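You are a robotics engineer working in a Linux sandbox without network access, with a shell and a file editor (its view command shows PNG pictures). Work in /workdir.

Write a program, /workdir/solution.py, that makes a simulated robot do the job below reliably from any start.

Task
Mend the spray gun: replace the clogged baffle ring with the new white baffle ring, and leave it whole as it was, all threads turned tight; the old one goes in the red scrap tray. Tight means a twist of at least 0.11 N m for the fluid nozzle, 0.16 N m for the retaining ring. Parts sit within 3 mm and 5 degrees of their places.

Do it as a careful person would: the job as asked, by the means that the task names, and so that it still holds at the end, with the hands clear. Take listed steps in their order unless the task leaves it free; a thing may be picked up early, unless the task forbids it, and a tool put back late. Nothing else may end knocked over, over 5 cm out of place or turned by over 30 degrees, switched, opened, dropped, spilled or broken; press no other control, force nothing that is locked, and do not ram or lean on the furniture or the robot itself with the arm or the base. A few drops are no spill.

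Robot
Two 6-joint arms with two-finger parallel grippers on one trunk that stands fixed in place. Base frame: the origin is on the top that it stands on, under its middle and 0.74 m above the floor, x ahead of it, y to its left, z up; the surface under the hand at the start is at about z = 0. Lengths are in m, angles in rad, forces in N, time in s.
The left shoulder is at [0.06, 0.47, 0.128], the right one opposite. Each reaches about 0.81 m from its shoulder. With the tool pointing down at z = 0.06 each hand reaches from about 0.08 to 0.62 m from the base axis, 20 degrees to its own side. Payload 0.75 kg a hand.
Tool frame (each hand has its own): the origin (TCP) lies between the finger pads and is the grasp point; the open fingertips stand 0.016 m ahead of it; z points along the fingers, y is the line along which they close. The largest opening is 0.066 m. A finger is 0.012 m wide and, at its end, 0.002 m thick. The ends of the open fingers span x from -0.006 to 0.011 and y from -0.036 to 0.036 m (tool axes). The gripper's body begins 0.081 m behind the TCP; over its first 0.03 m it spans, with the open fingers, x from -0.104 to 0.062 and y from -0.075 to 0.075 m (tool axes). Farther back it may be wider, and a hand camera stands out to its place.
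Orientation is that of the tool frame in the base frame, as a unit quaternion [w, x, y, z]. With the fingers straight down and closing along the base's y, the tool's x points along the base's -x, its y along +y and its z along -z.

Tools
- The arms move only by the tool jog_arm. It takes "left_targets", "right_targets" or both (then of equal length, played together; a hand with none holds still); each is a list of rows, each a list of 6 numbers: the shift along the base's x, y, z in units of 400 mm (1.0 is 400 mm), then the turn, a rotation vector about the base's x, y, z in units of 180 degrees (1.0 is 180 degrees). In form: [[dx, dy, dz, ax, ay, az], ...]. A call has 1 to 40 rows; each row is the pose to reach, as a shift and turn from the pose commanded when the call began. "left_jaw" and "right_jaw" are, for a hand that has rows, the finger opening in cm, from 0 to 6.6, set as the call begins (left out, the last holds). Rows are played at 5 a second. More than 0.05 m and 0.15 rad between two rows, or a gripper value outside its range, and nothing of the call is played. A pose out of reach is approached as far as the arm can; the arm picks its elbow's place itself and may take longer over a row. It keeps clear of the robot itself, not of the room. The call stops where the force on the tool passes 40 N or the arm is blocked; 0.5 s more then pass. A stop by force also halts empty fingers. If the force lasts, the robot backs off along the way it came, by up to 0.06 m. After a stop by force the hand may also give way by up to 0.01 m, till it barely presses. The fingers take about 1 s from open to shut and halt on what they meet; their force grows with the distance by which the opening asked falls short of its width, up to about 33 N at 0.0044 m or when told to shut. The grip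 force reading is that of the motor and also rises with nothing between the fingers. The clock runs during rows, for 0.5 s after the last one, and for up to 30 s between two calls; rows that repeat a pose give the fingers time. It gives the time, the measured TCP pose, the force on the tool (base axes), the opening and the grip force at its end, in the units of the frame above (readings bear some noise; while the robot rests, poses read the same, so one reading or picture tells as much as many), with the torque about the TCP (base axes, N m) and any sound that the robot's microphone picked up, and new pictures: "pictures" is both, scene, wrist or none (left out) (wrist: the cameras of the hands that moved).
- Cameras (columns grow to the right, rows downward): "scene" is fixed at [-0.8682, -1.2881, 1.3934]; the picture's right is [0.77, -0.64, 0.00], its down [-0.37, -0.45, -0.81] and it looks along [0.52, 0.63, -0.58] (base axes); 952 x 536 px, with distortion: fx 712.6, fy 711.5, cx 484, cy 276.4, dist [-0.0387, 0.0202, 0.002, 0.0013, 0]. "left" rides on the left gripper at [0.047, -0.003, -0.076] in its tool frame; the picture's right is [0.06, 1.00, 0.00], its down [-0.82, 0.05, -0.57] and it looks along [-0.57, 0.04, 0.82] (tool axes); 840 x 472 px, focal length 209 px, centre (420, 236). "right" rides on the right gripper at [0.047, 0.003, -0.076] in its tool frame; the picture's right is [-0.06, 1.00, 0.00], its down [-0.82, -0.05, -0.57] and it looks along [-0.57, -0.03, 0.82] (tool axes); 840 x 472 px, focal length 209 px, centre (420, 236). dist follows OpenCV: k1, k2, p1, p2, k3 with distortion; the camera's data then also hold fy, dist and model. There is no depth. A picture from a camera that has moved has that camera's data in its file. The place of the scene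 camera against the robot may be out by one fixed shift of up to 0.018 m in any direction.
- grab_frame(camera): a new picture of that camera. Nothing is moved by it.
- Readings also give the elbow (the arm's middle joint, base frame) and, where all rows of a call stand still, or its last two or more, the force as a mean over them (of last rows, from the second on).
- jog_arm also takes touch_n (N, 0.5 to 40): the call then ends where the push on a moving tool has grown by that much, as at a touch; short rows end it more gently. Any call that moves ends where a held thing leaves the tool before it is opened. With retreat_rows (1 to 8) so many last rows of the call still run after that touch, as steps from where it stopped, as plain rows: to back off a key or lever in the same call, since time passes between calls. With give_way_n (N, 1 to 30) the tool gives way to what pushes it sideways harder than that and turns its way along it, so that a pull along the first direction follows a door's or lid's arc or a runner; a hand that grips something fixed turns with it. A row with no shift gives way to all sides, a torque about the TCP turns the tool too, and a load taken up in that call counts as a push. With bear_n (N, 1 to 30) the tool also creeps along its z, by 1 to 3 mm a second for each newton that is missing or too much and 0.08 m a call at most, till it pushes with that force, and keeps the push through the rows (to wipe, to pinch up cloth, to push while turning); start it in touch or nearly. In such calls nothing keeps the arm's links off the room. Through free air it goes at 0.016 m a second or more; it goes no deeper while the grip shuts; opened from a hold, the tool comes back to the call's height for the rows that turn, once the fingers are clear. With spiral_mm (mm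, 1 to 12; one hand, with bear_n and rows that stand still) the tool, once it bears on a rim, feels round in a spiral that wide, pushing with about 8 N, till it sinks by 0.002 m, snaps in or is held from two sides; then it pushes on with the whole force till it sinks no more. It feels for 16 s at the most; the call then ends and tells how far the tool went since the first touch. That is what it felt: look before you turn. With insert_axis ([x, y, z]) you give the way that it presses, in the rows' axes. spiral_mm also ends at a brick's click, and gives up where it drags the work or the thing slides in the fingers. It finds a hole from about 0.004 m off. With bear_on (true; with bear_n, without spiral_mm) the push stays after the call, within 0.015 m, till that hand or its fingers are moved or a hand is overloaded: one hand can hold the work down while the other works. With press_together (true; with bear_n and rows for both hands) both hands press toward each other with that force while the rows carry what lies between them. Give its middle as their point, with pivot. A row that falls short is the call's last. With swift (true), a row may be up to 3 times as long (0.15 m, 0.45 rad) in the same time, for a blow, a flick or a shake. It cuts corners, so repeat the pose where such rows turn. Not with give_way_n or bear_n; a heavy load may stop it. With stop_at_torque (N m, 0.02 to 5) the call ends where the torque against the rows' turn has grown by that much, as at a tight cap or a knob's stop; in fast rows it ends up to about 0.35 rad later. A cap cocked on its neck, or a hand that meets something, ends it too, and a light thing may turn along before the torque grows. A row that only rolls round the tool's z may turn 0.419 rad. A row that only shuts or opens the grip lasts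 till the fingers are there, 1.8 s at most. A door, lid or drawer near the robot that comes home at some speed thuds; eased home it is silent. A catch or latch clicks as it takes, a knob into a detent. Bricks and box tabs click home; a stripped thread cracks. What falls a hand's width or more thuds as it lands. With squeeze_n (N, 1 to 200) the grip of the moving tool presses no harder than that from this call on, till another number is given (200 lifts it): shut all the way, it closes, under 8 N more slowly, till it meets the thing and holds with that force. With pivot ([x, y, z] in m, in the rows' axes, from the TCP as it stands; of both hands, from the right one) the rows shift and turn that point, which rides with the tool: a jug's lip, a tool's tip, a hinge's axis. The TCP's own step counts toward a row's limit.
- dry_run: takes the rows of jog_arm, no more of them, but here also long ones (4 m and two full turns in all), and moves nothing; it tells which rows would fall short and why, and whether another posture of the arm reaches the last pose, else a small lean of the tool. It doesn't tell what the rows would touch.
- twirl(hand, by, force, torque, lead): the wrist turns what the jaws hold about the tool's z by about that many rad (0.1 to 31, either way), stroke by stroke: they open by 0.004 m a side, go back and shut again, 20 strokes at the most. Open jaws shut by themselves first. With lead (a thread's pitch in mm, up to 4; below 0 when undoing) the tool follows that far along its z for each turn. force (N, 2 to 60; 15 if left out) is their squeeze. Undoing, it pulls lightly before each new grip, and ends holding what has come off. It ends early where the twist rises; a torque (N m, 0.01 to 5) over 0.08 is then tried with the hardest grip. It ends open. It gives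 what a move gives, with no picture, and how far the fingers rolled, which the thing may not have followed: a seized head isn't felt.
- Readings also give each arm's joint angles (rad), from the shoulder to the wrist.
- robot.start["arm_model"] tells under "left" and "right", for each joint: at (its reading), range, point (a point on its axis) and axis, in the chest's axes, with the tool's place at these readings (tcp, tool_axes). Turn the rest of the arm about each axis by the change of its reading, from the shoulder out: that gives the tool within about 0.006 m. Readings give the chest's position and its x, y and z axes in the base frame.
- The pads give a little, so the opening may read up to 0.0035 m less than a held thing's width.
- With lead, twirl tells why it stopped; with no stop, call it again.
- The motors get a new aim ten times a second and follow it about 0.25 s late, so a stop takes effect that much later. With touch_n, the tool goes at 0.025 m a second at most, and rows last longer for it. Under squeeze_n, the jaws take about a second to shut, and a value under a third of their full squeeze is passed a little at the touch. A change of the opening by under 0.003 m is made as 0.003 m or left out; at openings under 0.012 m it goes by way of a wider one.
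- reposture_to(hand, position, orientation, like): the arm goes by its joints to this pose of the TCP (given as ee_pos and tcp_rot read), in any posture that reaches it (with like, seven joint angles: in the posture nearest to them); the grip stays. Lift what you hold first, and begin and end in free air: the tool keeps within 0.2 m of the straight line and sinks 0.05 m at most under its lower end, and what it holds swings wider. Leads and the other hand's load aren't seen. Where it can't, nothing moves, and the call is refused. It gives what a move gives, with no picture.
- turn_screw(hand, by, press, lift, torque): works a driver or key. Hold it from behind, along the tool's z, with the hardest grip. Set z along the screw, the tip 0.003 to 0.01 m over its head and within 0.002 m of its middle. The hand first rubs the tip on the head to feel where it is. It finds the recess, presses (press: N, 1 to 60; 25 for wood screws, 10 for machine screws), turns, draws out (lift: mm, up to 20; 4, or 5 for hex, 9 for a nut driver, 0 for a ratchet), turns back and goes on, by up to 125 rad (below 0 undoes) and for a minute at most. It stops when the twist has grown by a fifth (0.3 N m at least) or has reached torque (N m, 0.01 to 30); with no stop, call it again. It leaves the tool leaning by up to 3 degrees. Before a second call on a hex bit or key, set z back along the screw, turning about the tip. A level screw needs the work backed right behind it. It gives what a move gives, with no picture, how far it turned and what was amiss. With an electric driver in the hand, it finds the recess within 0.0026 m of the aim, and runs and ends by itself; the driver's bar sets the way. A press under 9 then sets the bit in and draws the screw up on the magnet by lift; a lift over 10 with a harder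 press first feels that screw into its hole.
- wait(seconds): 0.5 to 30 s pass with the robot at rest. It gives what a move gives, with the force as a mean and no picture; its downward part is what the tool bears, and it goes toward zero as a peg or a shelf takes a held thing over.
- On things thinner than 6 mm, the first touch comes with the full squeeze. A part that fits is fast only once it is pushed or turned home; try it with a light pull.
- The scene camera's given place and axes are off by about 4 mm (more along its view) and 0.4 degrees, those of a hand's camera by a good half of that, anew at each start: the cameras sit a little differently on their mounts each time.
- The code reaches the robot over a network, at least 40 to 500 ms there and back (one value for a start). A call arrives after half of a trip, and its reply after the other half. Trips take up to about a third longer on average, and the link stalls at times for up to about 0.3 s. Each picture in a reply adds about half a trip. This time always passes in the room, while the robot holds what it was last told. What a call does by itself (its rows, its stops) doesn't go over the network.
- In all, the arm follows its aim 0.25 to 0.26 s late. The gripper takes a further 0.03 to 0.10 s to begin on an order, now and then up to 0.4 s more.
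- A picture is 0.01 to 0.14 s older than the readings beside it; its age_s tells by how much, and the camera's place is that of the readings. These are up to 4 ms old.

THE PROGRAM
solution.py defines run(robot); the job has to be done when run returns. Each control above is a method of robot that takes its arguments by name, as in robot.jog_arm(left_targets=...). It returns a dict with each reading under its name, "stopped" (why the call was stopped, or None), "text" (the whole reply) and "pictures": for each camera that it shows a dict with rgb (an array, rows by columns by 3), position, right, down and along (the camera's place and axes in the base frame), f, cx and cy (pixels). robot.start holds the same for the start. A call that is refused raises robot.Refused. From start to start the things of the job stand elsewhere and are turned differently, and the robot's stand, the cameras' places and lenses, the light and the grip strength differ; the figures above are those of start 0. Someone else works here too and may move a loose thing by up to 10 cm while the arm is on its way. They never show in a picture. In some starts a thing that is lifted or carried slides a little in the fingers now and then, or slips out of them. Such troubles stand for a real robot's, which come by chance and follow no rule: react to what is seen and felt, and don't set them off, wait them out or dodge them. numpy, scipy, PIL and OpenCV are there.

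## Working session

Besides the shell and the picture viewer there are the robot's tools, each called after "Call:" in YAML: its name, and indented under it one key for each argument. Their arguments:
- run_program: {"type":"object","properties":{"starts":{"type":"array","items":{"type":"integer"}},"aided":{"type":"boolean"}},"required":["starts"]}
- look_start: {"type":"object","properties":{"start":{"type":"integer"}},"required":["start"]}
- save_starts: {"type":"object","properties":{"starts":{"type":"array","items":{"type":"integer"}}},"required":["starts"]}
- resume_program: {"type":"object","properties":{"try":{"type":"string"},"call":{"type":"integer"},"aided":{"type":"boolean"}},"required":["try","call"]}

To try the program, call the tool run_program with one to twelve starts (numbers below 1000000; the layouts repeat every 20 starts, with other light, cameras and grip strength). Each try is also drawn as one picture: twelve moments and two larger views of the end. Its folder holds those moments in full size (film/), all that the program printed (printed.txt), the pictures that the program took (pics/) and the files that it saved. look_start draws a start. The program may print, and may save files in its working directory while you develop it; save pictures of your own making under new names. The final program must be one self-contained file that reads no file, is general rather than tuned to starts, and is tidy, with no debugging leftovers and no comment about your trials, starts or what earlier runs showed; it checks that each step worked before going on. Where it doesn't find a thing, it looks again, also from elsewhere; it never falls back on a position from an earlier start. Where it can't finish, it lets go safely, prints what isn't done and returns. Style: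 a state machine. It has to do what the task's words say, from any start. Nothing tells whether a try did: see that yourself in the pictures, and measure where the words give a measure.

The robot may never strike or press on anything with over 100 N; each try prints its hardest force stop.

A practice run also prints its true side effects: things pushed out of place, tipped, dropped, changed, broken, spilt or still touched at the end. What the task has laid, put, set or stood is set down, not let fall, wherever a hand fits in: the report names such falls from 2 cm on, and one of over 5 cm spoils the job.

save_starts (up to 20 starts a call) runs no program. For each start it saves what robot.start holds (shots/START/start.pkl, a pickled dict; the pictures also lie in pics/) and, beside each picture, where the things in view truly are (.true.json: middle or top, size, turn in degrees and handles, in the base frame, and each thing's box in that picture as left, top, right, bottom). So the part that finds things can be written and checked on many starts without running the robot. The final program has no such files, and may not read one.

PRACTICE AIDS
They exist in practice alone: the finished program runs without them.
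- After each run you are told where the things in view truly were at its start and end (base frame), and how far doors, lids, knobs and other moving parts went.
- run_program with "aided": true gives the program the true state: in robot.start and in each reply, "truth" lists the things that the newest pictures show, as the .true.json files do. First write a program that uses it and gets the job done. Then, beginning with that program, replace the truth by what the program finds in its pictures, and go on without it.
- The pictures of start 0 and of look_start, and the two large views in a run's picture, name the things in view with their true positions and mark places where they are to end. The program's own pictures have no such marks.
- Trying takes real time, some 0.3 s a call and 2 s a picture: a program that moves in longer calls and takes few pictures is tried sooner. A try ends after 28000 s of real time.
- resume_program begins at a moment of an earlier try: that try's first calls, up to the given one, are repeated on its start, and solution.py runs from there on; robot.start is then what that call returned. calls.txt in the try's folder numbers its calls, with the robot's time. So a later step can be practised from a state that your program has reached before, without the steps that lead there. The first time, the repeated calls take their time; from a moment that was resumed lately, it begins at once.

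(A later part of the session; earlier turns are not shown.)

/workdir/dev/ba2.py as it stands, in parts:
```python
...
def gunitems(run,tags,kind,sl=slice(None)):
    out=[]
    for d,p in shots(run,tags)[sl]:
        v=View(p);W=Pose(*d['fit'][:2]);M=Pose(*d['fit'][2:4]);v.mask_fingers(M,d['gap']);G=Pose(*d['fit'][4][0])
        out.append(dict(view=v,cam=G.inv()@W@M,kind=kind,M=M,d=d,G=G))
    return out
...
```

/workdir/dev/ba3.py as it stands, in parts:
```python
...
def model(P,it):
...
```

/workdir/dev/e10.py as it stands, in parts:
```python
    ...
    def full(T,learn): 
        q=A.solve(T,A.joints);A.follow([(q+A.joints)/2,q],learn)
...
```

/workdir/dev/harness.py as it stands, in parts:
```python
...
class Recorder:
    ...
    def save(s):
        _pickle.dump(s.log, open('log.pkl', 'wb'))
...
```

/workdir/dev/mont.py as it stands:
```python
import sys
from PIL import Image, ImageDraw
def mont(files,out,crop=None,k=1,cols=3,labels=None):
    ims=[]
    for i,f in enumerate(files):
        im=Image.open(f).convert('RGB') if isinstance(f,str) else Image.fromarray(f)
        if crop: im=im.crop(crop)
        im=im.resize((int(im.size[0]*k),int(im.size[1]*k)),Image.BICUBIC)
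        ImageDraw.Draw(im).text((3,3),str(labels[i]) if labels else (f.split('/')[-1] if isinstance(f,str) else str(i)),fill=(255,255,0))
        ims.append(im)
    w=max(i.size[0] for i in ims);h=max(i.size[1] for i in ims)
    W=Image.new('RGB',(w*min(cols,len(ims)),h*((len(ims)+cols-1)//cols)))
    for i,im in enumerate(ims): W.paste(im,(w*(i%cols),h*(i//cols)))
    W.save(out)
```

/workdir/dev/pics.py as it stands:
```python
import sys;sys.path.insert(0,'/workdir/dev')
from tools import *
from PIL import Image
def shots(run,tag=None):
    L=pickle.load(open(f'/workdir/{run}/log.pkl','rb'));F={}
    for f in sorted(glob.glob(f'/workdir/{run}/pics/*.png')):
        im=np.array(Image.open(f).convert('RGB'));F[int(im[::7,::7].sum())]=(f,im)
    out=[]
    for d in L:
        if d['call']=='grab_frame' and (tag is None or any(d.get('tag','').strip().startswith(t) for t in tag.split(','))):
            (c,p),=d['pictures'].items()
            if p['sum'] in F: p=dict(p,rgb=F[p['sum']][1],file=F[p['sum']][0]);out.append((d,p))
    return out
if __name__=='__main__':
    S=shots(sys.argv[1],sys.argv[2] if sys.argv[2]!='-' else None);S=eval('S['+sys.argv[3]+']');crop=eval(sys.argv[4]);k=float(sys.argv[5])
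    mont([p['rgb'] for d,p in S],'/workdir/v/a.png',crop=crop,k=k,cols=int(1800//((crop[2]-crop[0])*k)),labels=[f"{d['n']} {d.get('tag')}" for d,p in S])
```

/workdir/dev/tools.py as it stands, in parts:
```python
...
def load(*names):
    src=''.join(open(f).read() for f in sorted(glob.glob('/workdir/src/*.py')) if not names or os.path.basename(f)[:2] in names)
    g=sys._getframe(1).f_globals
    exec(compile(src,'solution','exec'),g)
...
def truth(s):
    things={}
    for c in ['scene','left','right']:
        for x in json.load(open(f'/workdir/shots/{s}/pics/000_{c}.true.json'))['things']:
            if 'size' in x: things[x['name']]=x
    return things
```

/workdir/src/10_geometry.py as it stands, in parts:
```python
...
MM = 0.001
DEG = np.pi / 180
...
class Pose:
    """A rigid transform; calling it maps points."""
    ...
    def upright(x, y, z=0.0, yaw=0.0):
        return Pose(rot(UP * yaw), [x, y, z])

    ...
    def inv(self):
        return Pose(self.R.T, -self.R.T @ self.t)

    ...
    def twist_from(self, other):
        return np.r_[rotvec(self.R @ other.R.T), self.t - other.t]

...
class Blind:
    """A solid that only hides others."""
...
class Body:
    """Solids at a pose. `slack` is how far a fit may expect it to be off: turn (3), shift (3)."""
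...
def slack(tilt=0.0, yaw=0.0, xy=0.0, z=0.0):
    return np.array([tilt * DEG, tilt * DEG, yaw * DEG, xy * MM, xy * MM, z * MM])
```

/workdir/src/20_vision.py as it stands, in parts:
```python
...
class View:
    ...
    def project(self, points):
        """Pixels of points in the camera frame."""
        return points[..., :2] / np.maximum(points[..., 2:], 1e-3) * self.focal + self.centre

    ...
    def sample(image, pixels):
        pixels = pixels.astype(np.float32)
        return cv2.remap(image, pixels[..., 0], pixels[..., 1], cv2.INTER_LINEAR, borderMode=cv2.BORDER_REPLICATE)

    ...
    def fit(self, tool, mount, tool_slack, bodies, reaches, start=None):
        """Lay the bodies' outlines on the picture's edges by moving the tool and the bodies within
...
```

View /workdir/v/a.png

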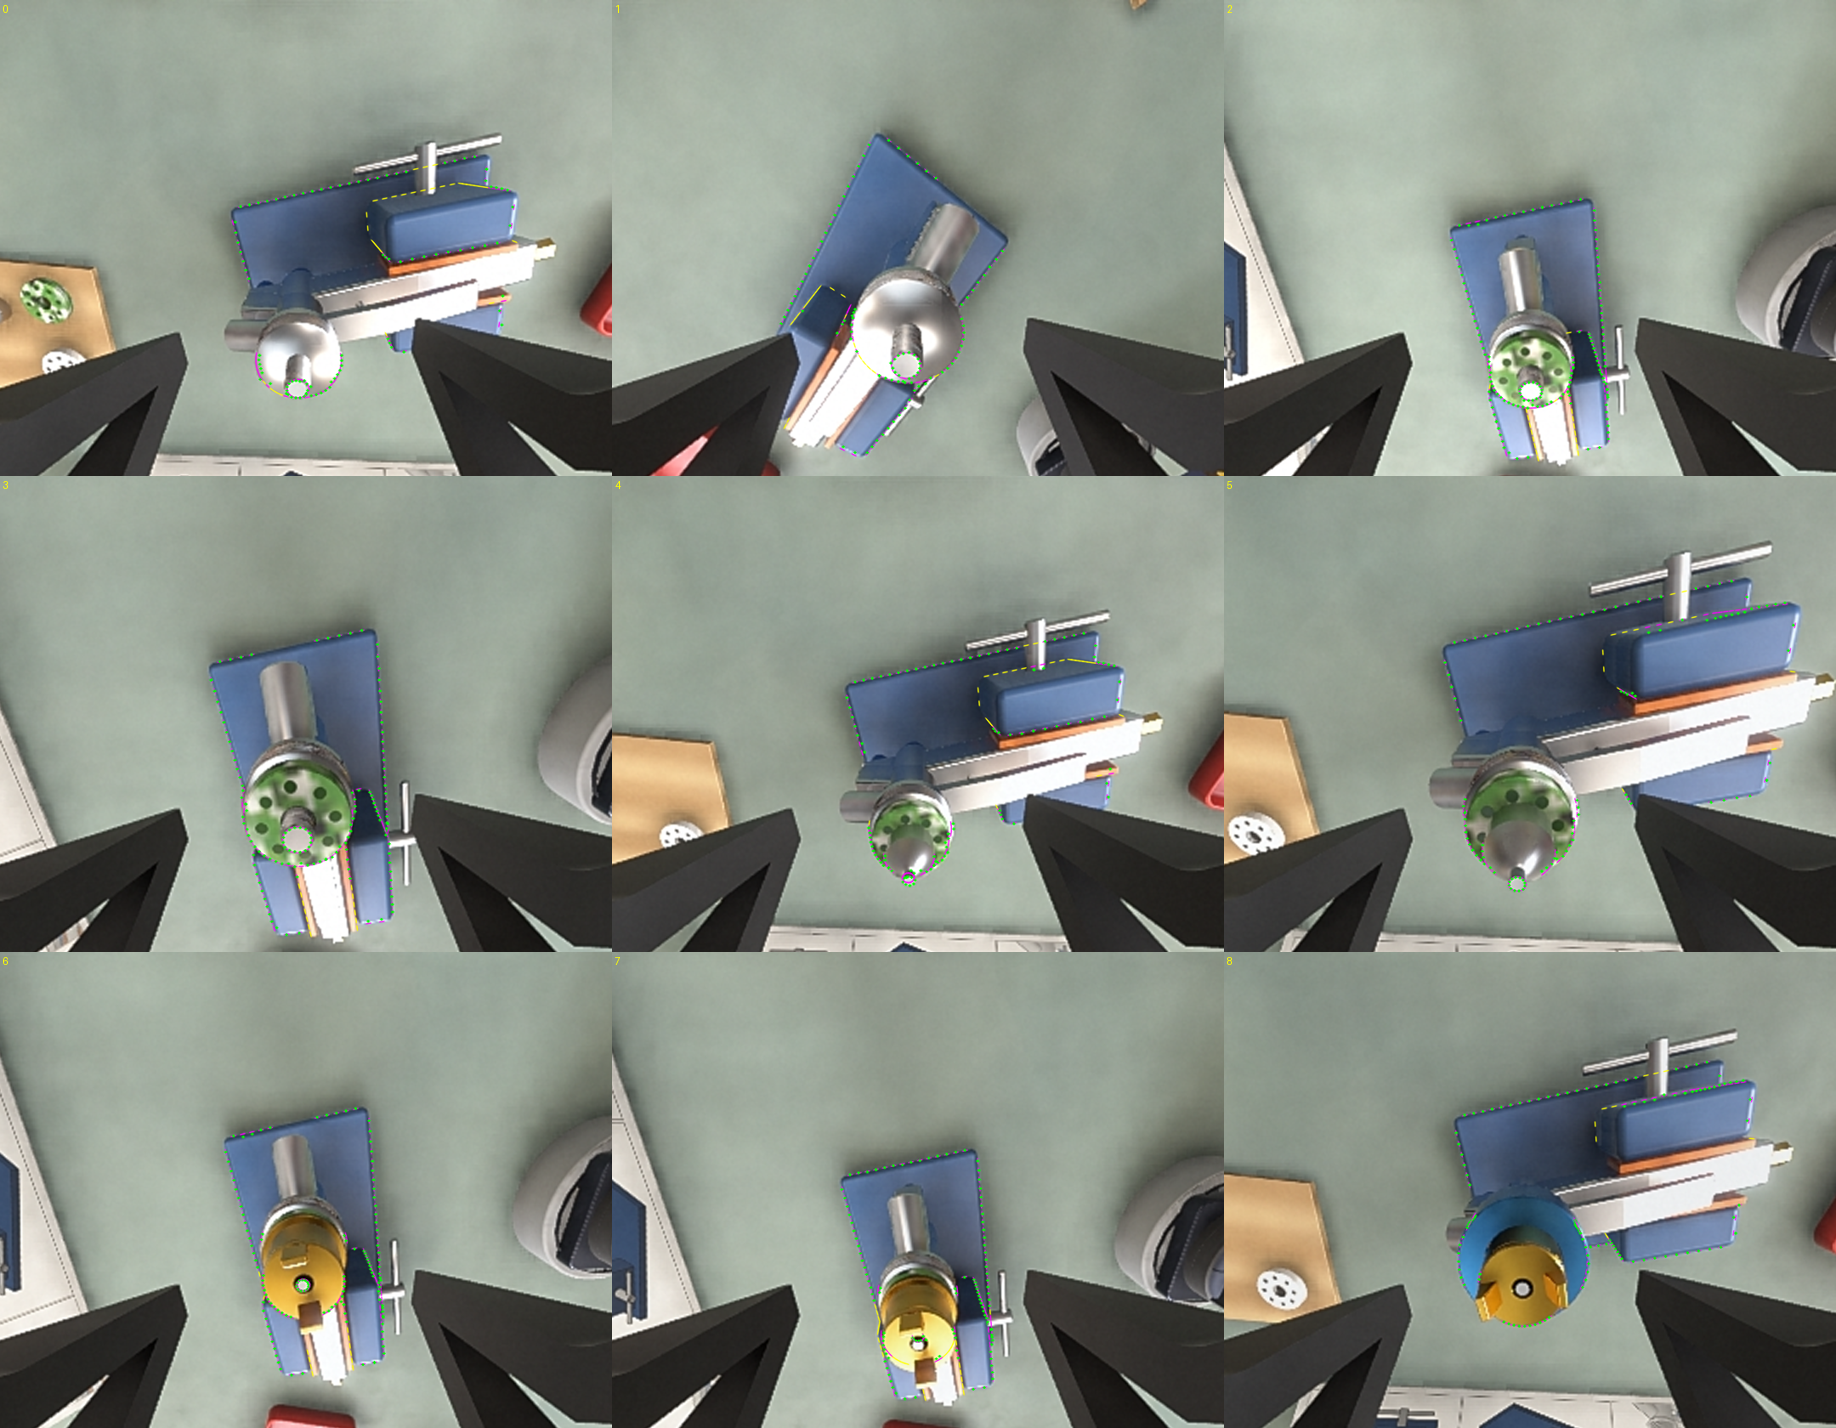

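```bash
cd /workdir; cat > dev/ba4.py <<'E'
from ba3 import *
P,C=pickle.load(open('dev/ba3.pkl','rb'))
I=gunitems('runs/017_start9','bare','bare')+gunitems('runs/017_start9','post','post')+gunitems('runs/015_start9','noz','noz')
res=[]
for it,c in zip(I,C):
    cam=Pose(*c);M=it['M'];W=cam@M.inv();B=model(P,it);v=it['view']
    B2=[B[0],Body([Blind(s) for s in B[1].solids],Pose())]
    W2=v.fit(W,M,slack(1,1,3,3),B2,[6,4,3,2,2])
    e=W2.twist_from(W)/np.r_[[DEG]*3,[MM]*3];et=W.R.T@e[3:]
    print(it['kind'],'hd %4.0f'%(W.yaw/DEG),'z %.0f'%(W.t[2]/MM),'tool-frame err',et,'tilt',W.R.T@e[:3],int(B2[0].support))
E
python3 dev/ba4.py
```

```text
bare hd    3 z 193 tool-frame err [0.26 0.07 0.03] tilt [ 0.03 -0.12 -0.01] 71
bare hd   43 z 195 tool-frame err [-0.31 -0.3   0.11] tilt [-0.11  0.11 -0.03] 59
bare hd   83 z 196 tool-frame err [-0.76  1.16  0.01] tilt [0.32 0.24 0.  ] 54
bare hd  128 z 196 tool-frame err [ 0.33 -0.54  0.27] tilt [-0.17 -0.11 -0.02] 43
bare hd  173 z 195 tool-frame err [ 0.79 -0.5   0.42] tilt [-0.14 -0.26 -0.06] 78
bare hd -142 z 200 tool-frame err [ 0.47  0.26 -0.46] tilt [ 0.05 -0.14  0.1 ] 57
bare hd  -97 z 196 tool-frame err [ 0.25 -0.22 -0.3 ] tilt [-0.08 -0.06 -0.06] 62
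bare hd  -62 z 196 tool-frame err [ 0.21 -0.56 -0.01] tilt [-0.21 -0.08 -0.03] 63
bare hd    3 z 171 tool-frame err [ 0.26 -0.24  0.16] tilt [-0.08 -0.05  0.09] 52
bare hd   43 z 170 tool-frame err [ 0.26  0.89 -0.1 ] tilt [ 0.3  -0.09 -0.05] 51
bare hd   83 z 170 tool-frame err [-0.24  0.18 -0.12] tilt [ 0.06  0.09 -0.05] 46
bare hd  128 z 169 tool-frame err [-0.31 -0.27  0.09] tilt [-0.1   0.11 -0.06] 53
bare hd  173 z 169 tool-frame err [ 0.85 -0.08  0.41] tilt [-0.02 -0.31 -0.02] 71
bare hd -142 z 171 tool-frame err [ 1.01 -0.03 -0.38] tilt [-0.01 -0.32 -0.06] 48
bare hd  -97 z 171 tool-frame err [-0.24 -0.61 -0.53] tilt [-0.2   0.08  0.02] 51
bare hd  -62 z 171 tool-frame err [-0.19 -0.86  0.53] tilt [-0.17  0.12  0.03] 56
post hd    3 z 194 tool-frame err [-0.08 -0.18 -0.07] tilt [-0.06  0.02  0.05] 72
post hd   43 z 192 tool-frame err [-0.06 -0.1  -0.12] tilt [-0.06  0.06 -0.05] 61
post hd   83 z 195 tool-frame err [-0.37  0.14 -0.39] tilt [ 0.09  0.12 -0.04] 53
post hd  127 z 195 tool-frame err [-0.56 -0.79  0.56] tilt [-0.26  0.15 -0.01] 42
post hd  173 z 195 tool-frame err [ 0.49 -0.52  0.12] tilt [-0.16 -0.15 -0.05] 75
post hd -142 z 198 tool-frame err [ 0.6   0.2  -0.44] tilt [ 0.02 -0.17  0.1 ] 55
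post hd  -97 z 198 tool-frame err [-0.26 -0.35 -0.25] tilt [-0.11  0.08  0.02] 62
post hd  -62 z 196 tool-frame err [ 0.57 -0.21 -0.07] tilt [-0.1  -0.19 -0.08] 65
post hd    3 z 170 tool-frame err [ 0.71  0.11 -0.47] tilt [ 0.04 -0.35 -0.03] 53
post hd   43 z 171 tool-frame err [0.62 0.64 0.24] tilt [ 0.23 -0.22  0.11] 53
post hd   83 z 169 tool-frame err [-0.4   0.51  0.15] tilt [ 0.18  0.15 -0.01] 49
post hd  127 z 171 tool-frame err [-0.48 -0.52  0.38] tilt [-0.18  0.15 -0.1 ] 50
post hd  173 z 170 tool-frame err [ 0.68 -0.22  0.31] tilt [-0.07 -0.24 -0.03] 68
post hd -142 z 170 tool-frame err [ 0.66  0.29 -0.25] tilt [ 0.09 -0.21  0.03] 47
post hd  -97 z 173 tool-frame err [-0.06  0.33  0.42] tilt [0.07 0.02 0.03] 50
post hd  -62 z 172 tool-frame err [ 0.52 -0.92  0.09] tilt [-0.32 -0.18 -0.03] 62
noz hd    3 z 198 tool-frame err [ 0.04 -0.11  0.15] tilt [-0.04  0.    0.02] 71
noz hd   43 z 198 tool-frame err [-0.18 -0.47 -0.18] tilt [-0.16  0.09 -0.02] 59
noz hd   83 z 203 tool-frame err [ 0.24  0.18 -0.14] tilt [ 0.09 -0.06  0.03] 50
noz hd  128 z 202 tool-frame err [ 0.3  -1.16  0.55] tilt [-0.34 -0.1  -0.06] 42
noz hd  173 z 201 tool-frame err [ 0.66 -0.36  0.23] tilt [-0.11 -0.2  -0.02] 77
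noz hd -142 z 204 tool-frame err [-0.06  0.6   0.02] tilt [0.15 0.01 0.07] 55
noz hd  -97 z 204 tool-frame err [-0.28  0.16 -0.13] tilt [0.06 0.08 0.04] 64
noz hd  -62 z 200 tool-frame err [ 0.19 -0.45  0.12] tilt [-0.14 -0.06 -0.03] 63
noz hd    3 z 168 tool-frame err [ 0.3  -0.16  0.08] tilt [-0.05 -0.12  0.06] 52
noz hd   43 z 169 tool-frame err [0.34 0.44 0.23] tilt [ 0.15 -0.1   0.06] 51
noz hd   83 z 167 tool-frame err [-0.93  0.4   0.71] tilt [ 0.13  0.33 -0.04] 46
noz hd  127 z 166 tool-frame err [ 0.03 -0.44  0.15] tilt [-0.16 -0.02 -0.06] 53
noz hd  173 z 167 tool-frame err [ 0.91 -0.15  0.18] tilt [-0.05 -0.32 -0.01] 68
noz hd -142 z 168 tool-frame err [ 0.77  0.3  -0.15] tilt [ 0.1  -0.27  0.02] 45
noz hd  -97 z 171 tool-frame err [-0.21 -0.44 -0.09] tilt [-0.17  0.08  0.01] 49
noz hd  -62 z 168 tool-frame err [-0.17 -0.3   0.37] tilt [-0.13  0.05  0.02] 55
```

```bash
cd /workdir; python3 - <<'E'
import sys;sys.path.insert(0,'/workdir/dev')
from pics import *
ims=[];lab=[]
for r,t,ix in [('013','lift',[5,11]),('014','board,down32',[0,2]),('015','lift',[3,7]),('015','board,down3',[0,2]),('016','lift',[1,7]),('017','board,down3',[0,2]),('017','lift',[1,6]),('017','board,down3',[3,5])]:
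    S=shots(f'runs/{r}_start9',t)
    for i in ix: ims.append(S[i][1]['rgb']);lab.append(r+S[i][0]['tag'])
mont(ims,'v/a.png',crop=(330,120,510,280),k=2.5,cols=4,labels=lab)
E
cp v/a.png v/b.png; python3 dev/pics.py runs/017_start9 onboard 0:11 240,60,600,300 1.6
```

```text
(no output)
```

View /workdir/v/b.png

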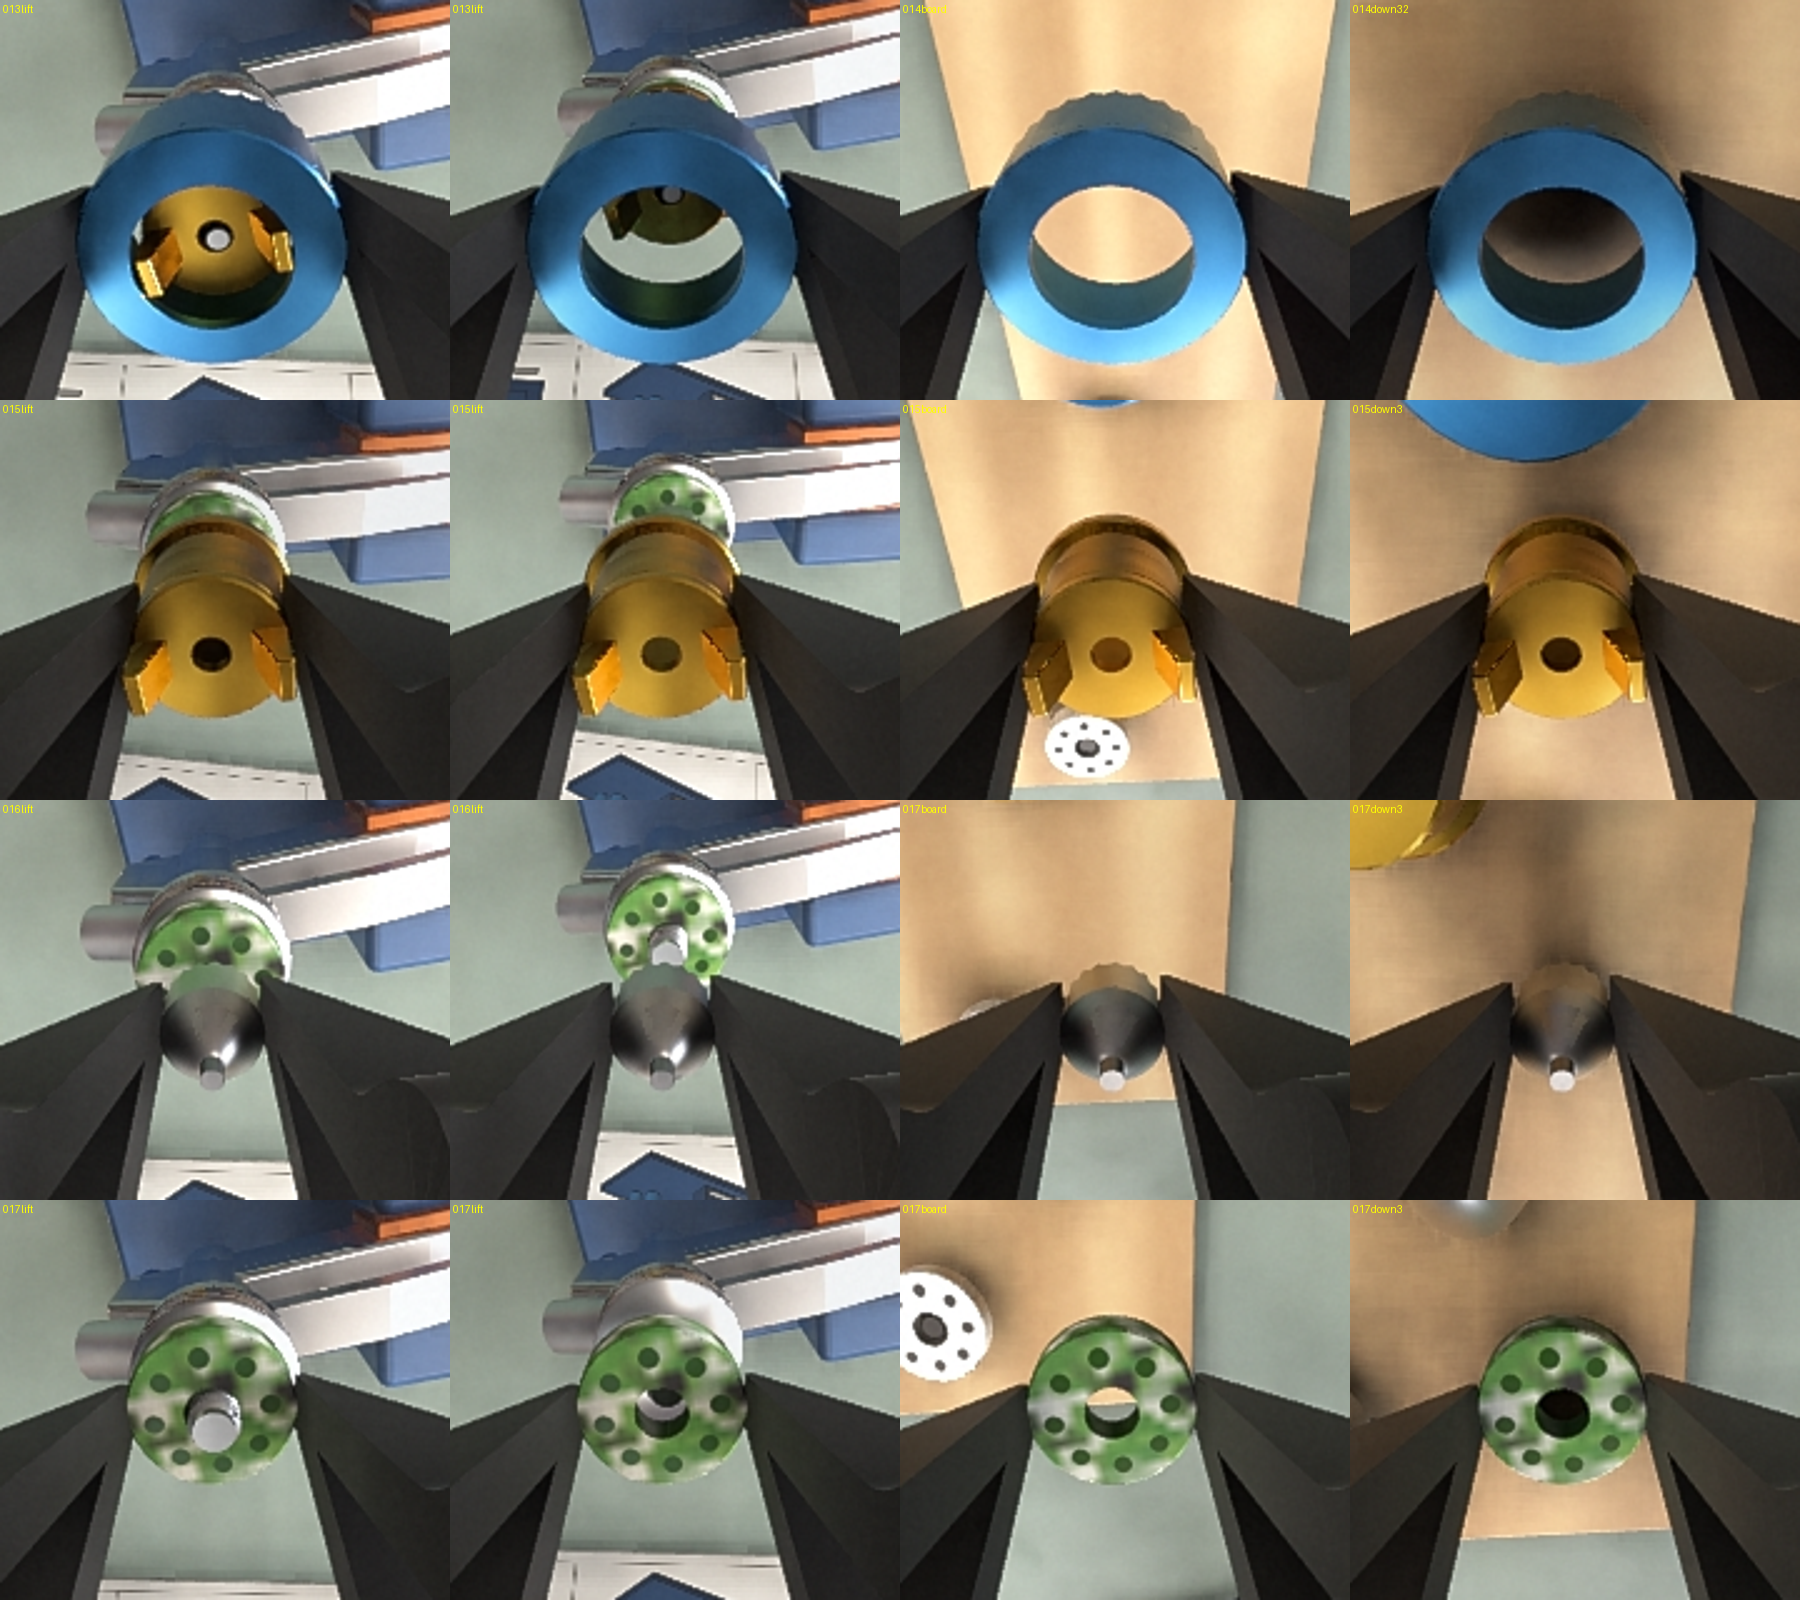

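View /workdir/v/a.png

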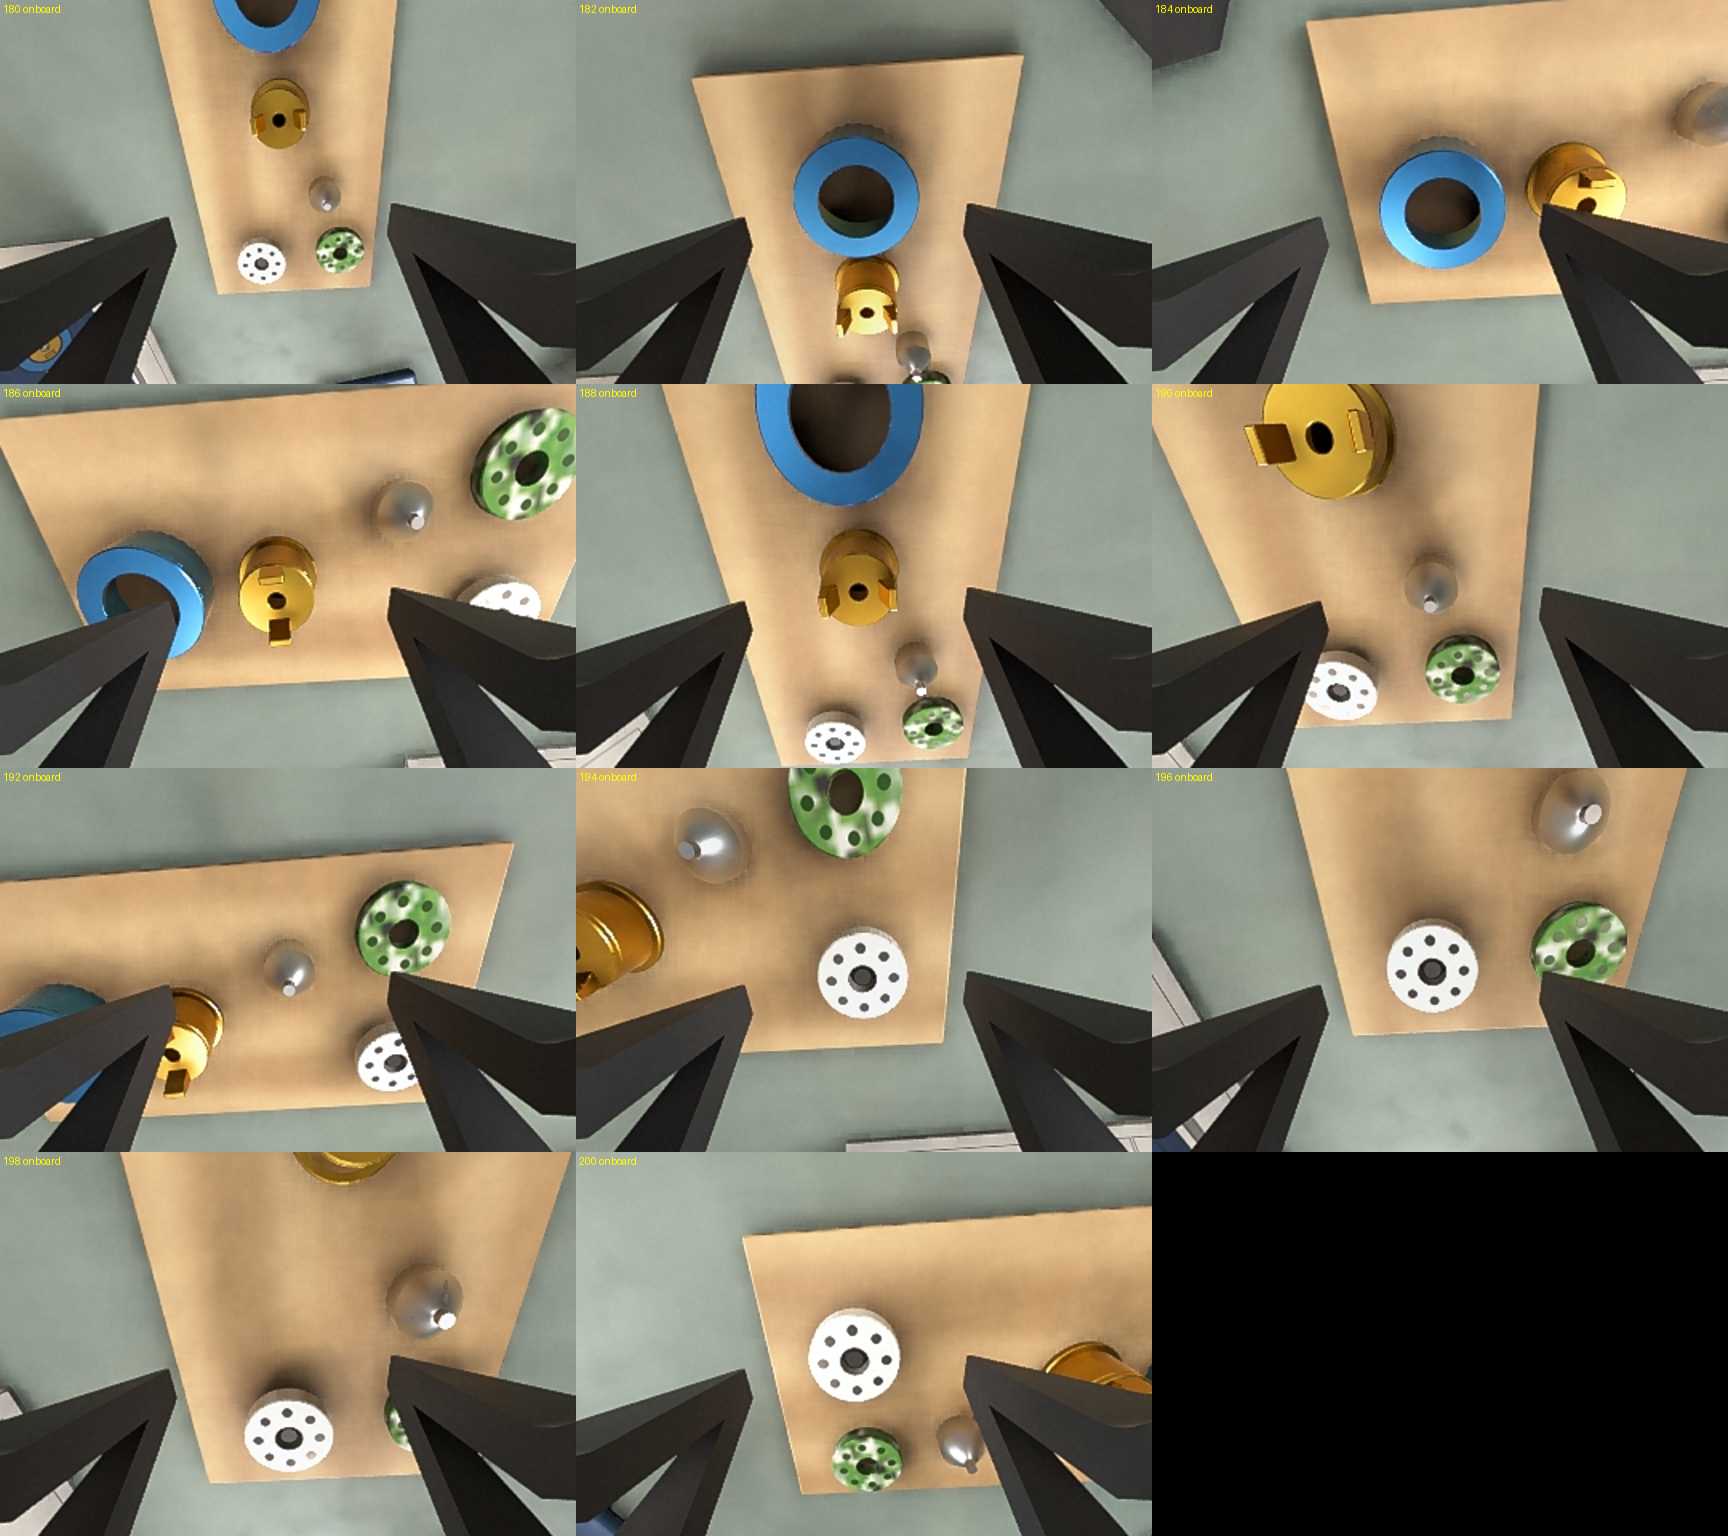

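```bash
cd /workdir; cat > dev/ba5.py <<'E'
from ba3 import *
P,C=pickle.load(open('dev/ba3.pkl','rb'))
I=gunitems('runs/014_start9','cap','cap',slice(0,24,2))
ims=[]
for it,c in zip(I,C[48:]):
    cam=Pose(*c);v=it['view'];row=[]
    for z in (179.4,190.5):
        g=np.stack(np.meshgrid(np.linspace(-22,22,220),np.linspace(22,-22,220)),-1)*MM
        X=np.concatenate([g,np.full((220,220,1),z*MM)],2);im=v.sample(v.rgb,v.project(cam.inv()(X))).copy()
        for k in range(-20,21,5): 
            for j in range(-20,21,5): im[int(109.5-j*5),int(109.5+k*5)]=(255,0,255)
        row.append(im)
    ims.append(np.hstack(row))
mont(ims,'v/a.png',cols=3,k=1.4)
E
python3 dev/ba5.py
```

```text
(no output)
```

View /workdir/v/a.png

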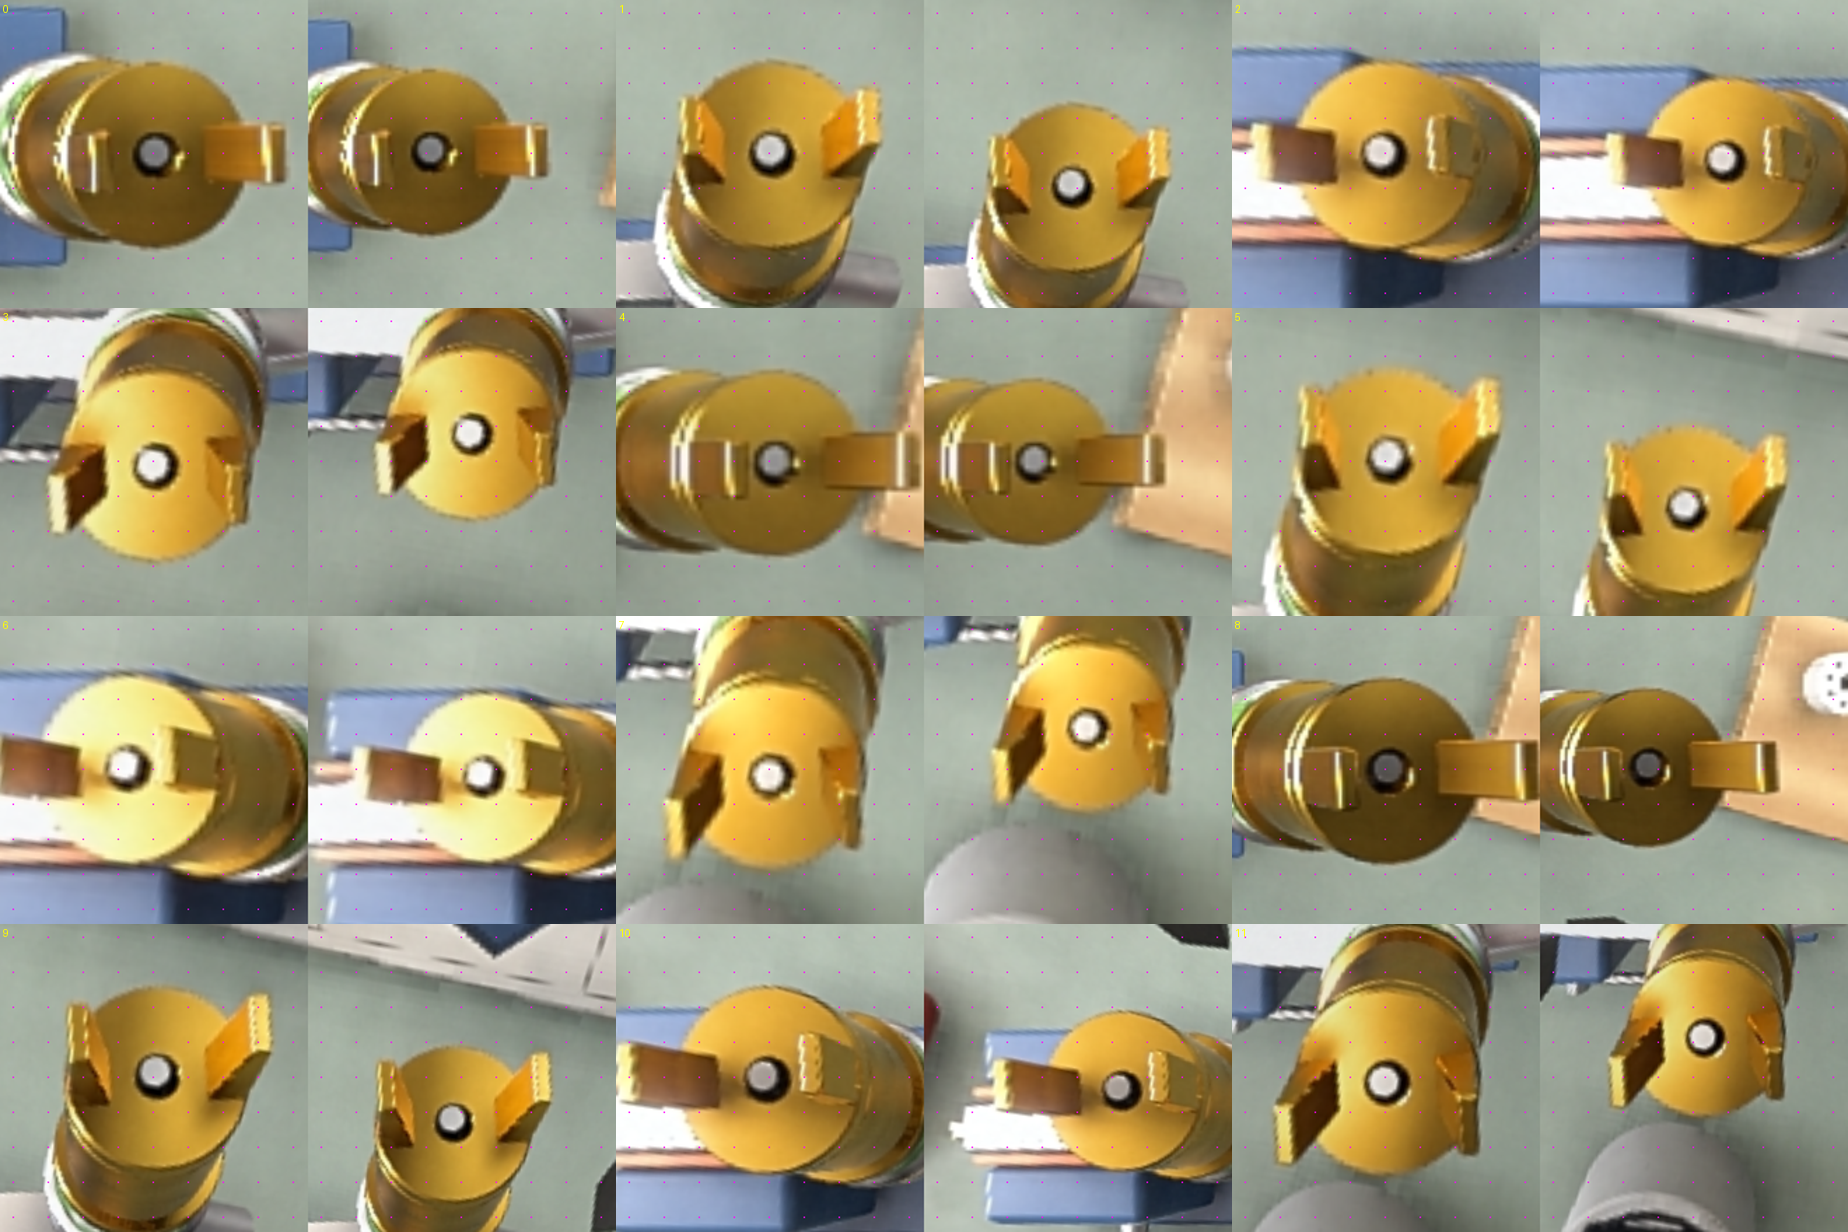

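```bash
cd /workdir; cat > dev/lay.py <<'E'
import sys;sys.path.insert(0,'/workdir/dev')
from tools import *
load('10')
from PIL import Image,ImageDraw
W=Image.new('RGB',(5*380,4*400),'white');D=ImageDraw.Draw(W)
for s in range(20):
    t=truth(s);ox,oy=(s%5)*380,(s//5)*400
    px=lambda p:(ox+190-p[1]*340,oy+300-p[0]*420*340/420)
    def rect(P,x,y,c): D.polygon([px(P([a,b,0])) for a,b in [(x[0],y[0]),(x[1],y[0]),(x[1],y[1]),(x[0],y[1])]],outline=c)
    def circ(p,r,c): a=px(p);D.ellipse([a[0]-r*340,a[1]-r*340,a[0]+r*340,a[1]+r*340],outline=c)
    pose=lambda n:Pose.upright(*t[n]['centre'][:2],0,t[n]['yaw']*DEG)
    G=pose('retaining ring');B=pose('gun parts board');T=pose('red scrap tray');L=pose('spray gun leaflet');w=pose('white baffle ring')
    rect(G,(-.13,.04),(-.05,.05),'blue');circ(G.t,.023,'blue');rect(B,(-.11,.11),(-.06,.06),'brown');circ(w.t,.016,'black');rect(T,(-.065,.065),(-.05,.05),'red');rect(L,(-.21,.21),(-.096,.096),'gray')
    circ([0,0],.05,'black');circ([.06,.47],.06,'black');circ([.06,-.47],.06,'black');D.text((ox+5,oy+60),str(s),fill='black')
    f=lambda p:-L.inv()(p)[1]*1000-96
    print(s,'gun',G.t[:2]*1000,'yaw %d'%(G.yaw/DEG),'white-gun %.0f'%(np.linalg.norm(w.t-G.t)*1000),'in board',(B.inv()(w.t)*1000)[:2].round(),'byaw %d'%(B.yaw/DEG),'to leaflet foot: white %.0f gun %.0f tray %.0f'%(f(w.t),f(G.t),f(T.t)),'tray-gun',(G.inv()(T.t)*1000)[:2].round(),'R %.0f L %.0f'%(np.hypot(G.t[0]-.06,G.t[1]+.47)*1000,np.hypot(G.t[0]-.06,G.t[1]-.47)*1000),'Rb %.0f Lt %.0f'%(np.hypot(B.t[0]-.06,B.t[1]+.47)*1000,np.hypot(T.t[0]-.06,T.t[1]-.47)*1000))
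W.save('v/a.png')
E
python3 dev/lay.py
```

```text
0 gun [266. -77.] yaw -116 white-gun 144 in board [-74.  19.] byaw -106 to leaflet foot: white 125 gun 169 tray 215 tray-gun [-262. -167.] R 444 L 585 Rb 279 Lt 293
1 gun [223.  -7.] yaw -73 white-gun 203 in board [-75.  20.] byaw -58 to leaflet foot: white 152 gun 101 tray 195 tray-gun [-278.   -8.] R 491 L 504 Rb 234 Lt 226
2 gun [142. -79.] yaw -106 white-gun 170 in board [-75.  20.] byaw -92 to leaflet foot: white 112 gun 259 tray 197 tray-gun [-327.   46.] R 400 L 555 Rb 272 Lt 328
3 gun [218.  25.] yaw -111 white-gun 201 in board [-76.  20.] byaw -81 to leaflet foot: white 146 gun 156 tray 116 tray-gun [-261.  -99.] R 520 L 472 Rb 288 Lt 230
4 gun [201. -50.] yaw -85 white-gun 130 in board [-75.  21.] byaw -73 to leaflet foot: white 158 gun 212 tray 151 tray-gun [-315.   56.] R 443 L 539 Rb 311 Lt 263
5 gun [158. -31.] yaw -115 white-gun 209 in board [-75.  19.] byaw -87 to leaflet foot: white 164 gun 326 tray 225 tray-gun [-306.  -19.] R 450 L 510 Rb 330 Lt 301
6 gun [264.  16.] yaw -104 white-gun 139 in board [-75.  19.] byaw -104 to leaflet foot: white 134 gun 171 tray 121 tray-gun [-313.  -78.] R 527 L 498 Rb 369 Lt 242
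7 gun [148. -79.] yaw -126 white-gun 158 in board [-75.  21.] byaw -87 to leaflet foot: white 116 gun 209 tray 161 tray-gun [-293. -183.] R 401 L 556 Rb 260 Lt 233
8 gun [226. -65.] yaw -106 white-gun 140 in board [-74.  20.] byaw -74 to leaflet foot: white 122 gun 146 tray 180 tray-gun [-293.  -86.] R 438 L 560 Rb 258 Lt 282
9 gun [210. -21.] yaw -83 white-gun 211 in board [-74.  21.] byaw -99 to leaflet foot: white 108 gun 192 tray 206 tray-gun [-287.   57.] R 473 L 513 Rb 251 Lt 263
10 gun [ 239. -148.] yaw -106 white-gun 115 in board [-75.  20.] byaw -73 to leaflet foot: white 151 gun 126 tray 85 tray-gun [-356.  -79.] R 368 L 643 Rb 209 Lt 324
11 gun [272. -27.] yaw -89 white-gun 142 in board [-75.  19.] byaw -96 to leaflet foot: white 102 gun 174 tray 221 tray-gun [-341.   37.] R 491 L 540 Rb 327 Lt 288
12 gun [263. -74.] yaw -114 white-gun 215 in board [-76.  19.] byaw -125 to leaflet foot: white 125 gun 206 tray 126 tray-gun [-281.  -38.] R 445 L 581 Rb 268 Lt 393
13 gun [200. -80.] yaw -102 white-gun 184 in board [-75.  20.] byaw -89 to leaflet foot: white 150 gun 232 tray 102 tray-gun [-310.   -7.] R 414 L 568 Rb 297 Lt 315
14 gun [ 267. -100.] yaw -53 white-gun 131 in board [-75.  20.] byaw -89 to leaflet foot: white 117 gun 147 tray 73 tray-gun [-252.  205.] R 424 L 606 Rb 297 Lt 329
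15 gun [226.  57.] yaw -142 white-gun 242 in board [-74.  21.] byaw -92 to leaflet foot: white 122 gun 240 tray 221 tray-gun [-169. -172.] R 553 L 445 Rb 346 Lt 259
16 gun [298. -56.] yaw -106 white-gun 150 in board [-76.  21.] byaw -106 to leaflet foot: white 84 gun 148 tray 165 tray-gun [-327.  -93.] R 478 L 577 Rb 328 Lt 303
17 gun [274. -45.] yaw -62 white-gun 165 in board [-76.  20.] byaw -96 to leaflet foot: white 80 gun 135 tray 110 tray-gun [-220.  130.] R 476 L 558 Rb 319 Lt 344
18 gun [235. -79.] yaw -130 white-gun 187 in board [-75.  20.] byaw -102 to leaflet foot: white 158 gun 192 tray 140 tray-gun [-230. -143.] R 428 L 576 Rb 231 Lt 353
19 gun [250. -86.] yaw -68 white-gun 146 in board [-75.  20.] byaw -92 to leaflet foot: white 93 gun 140 tray 108 tray-gun [-306.   98.] R 428 L 588 Rb 298 Lt 289
```

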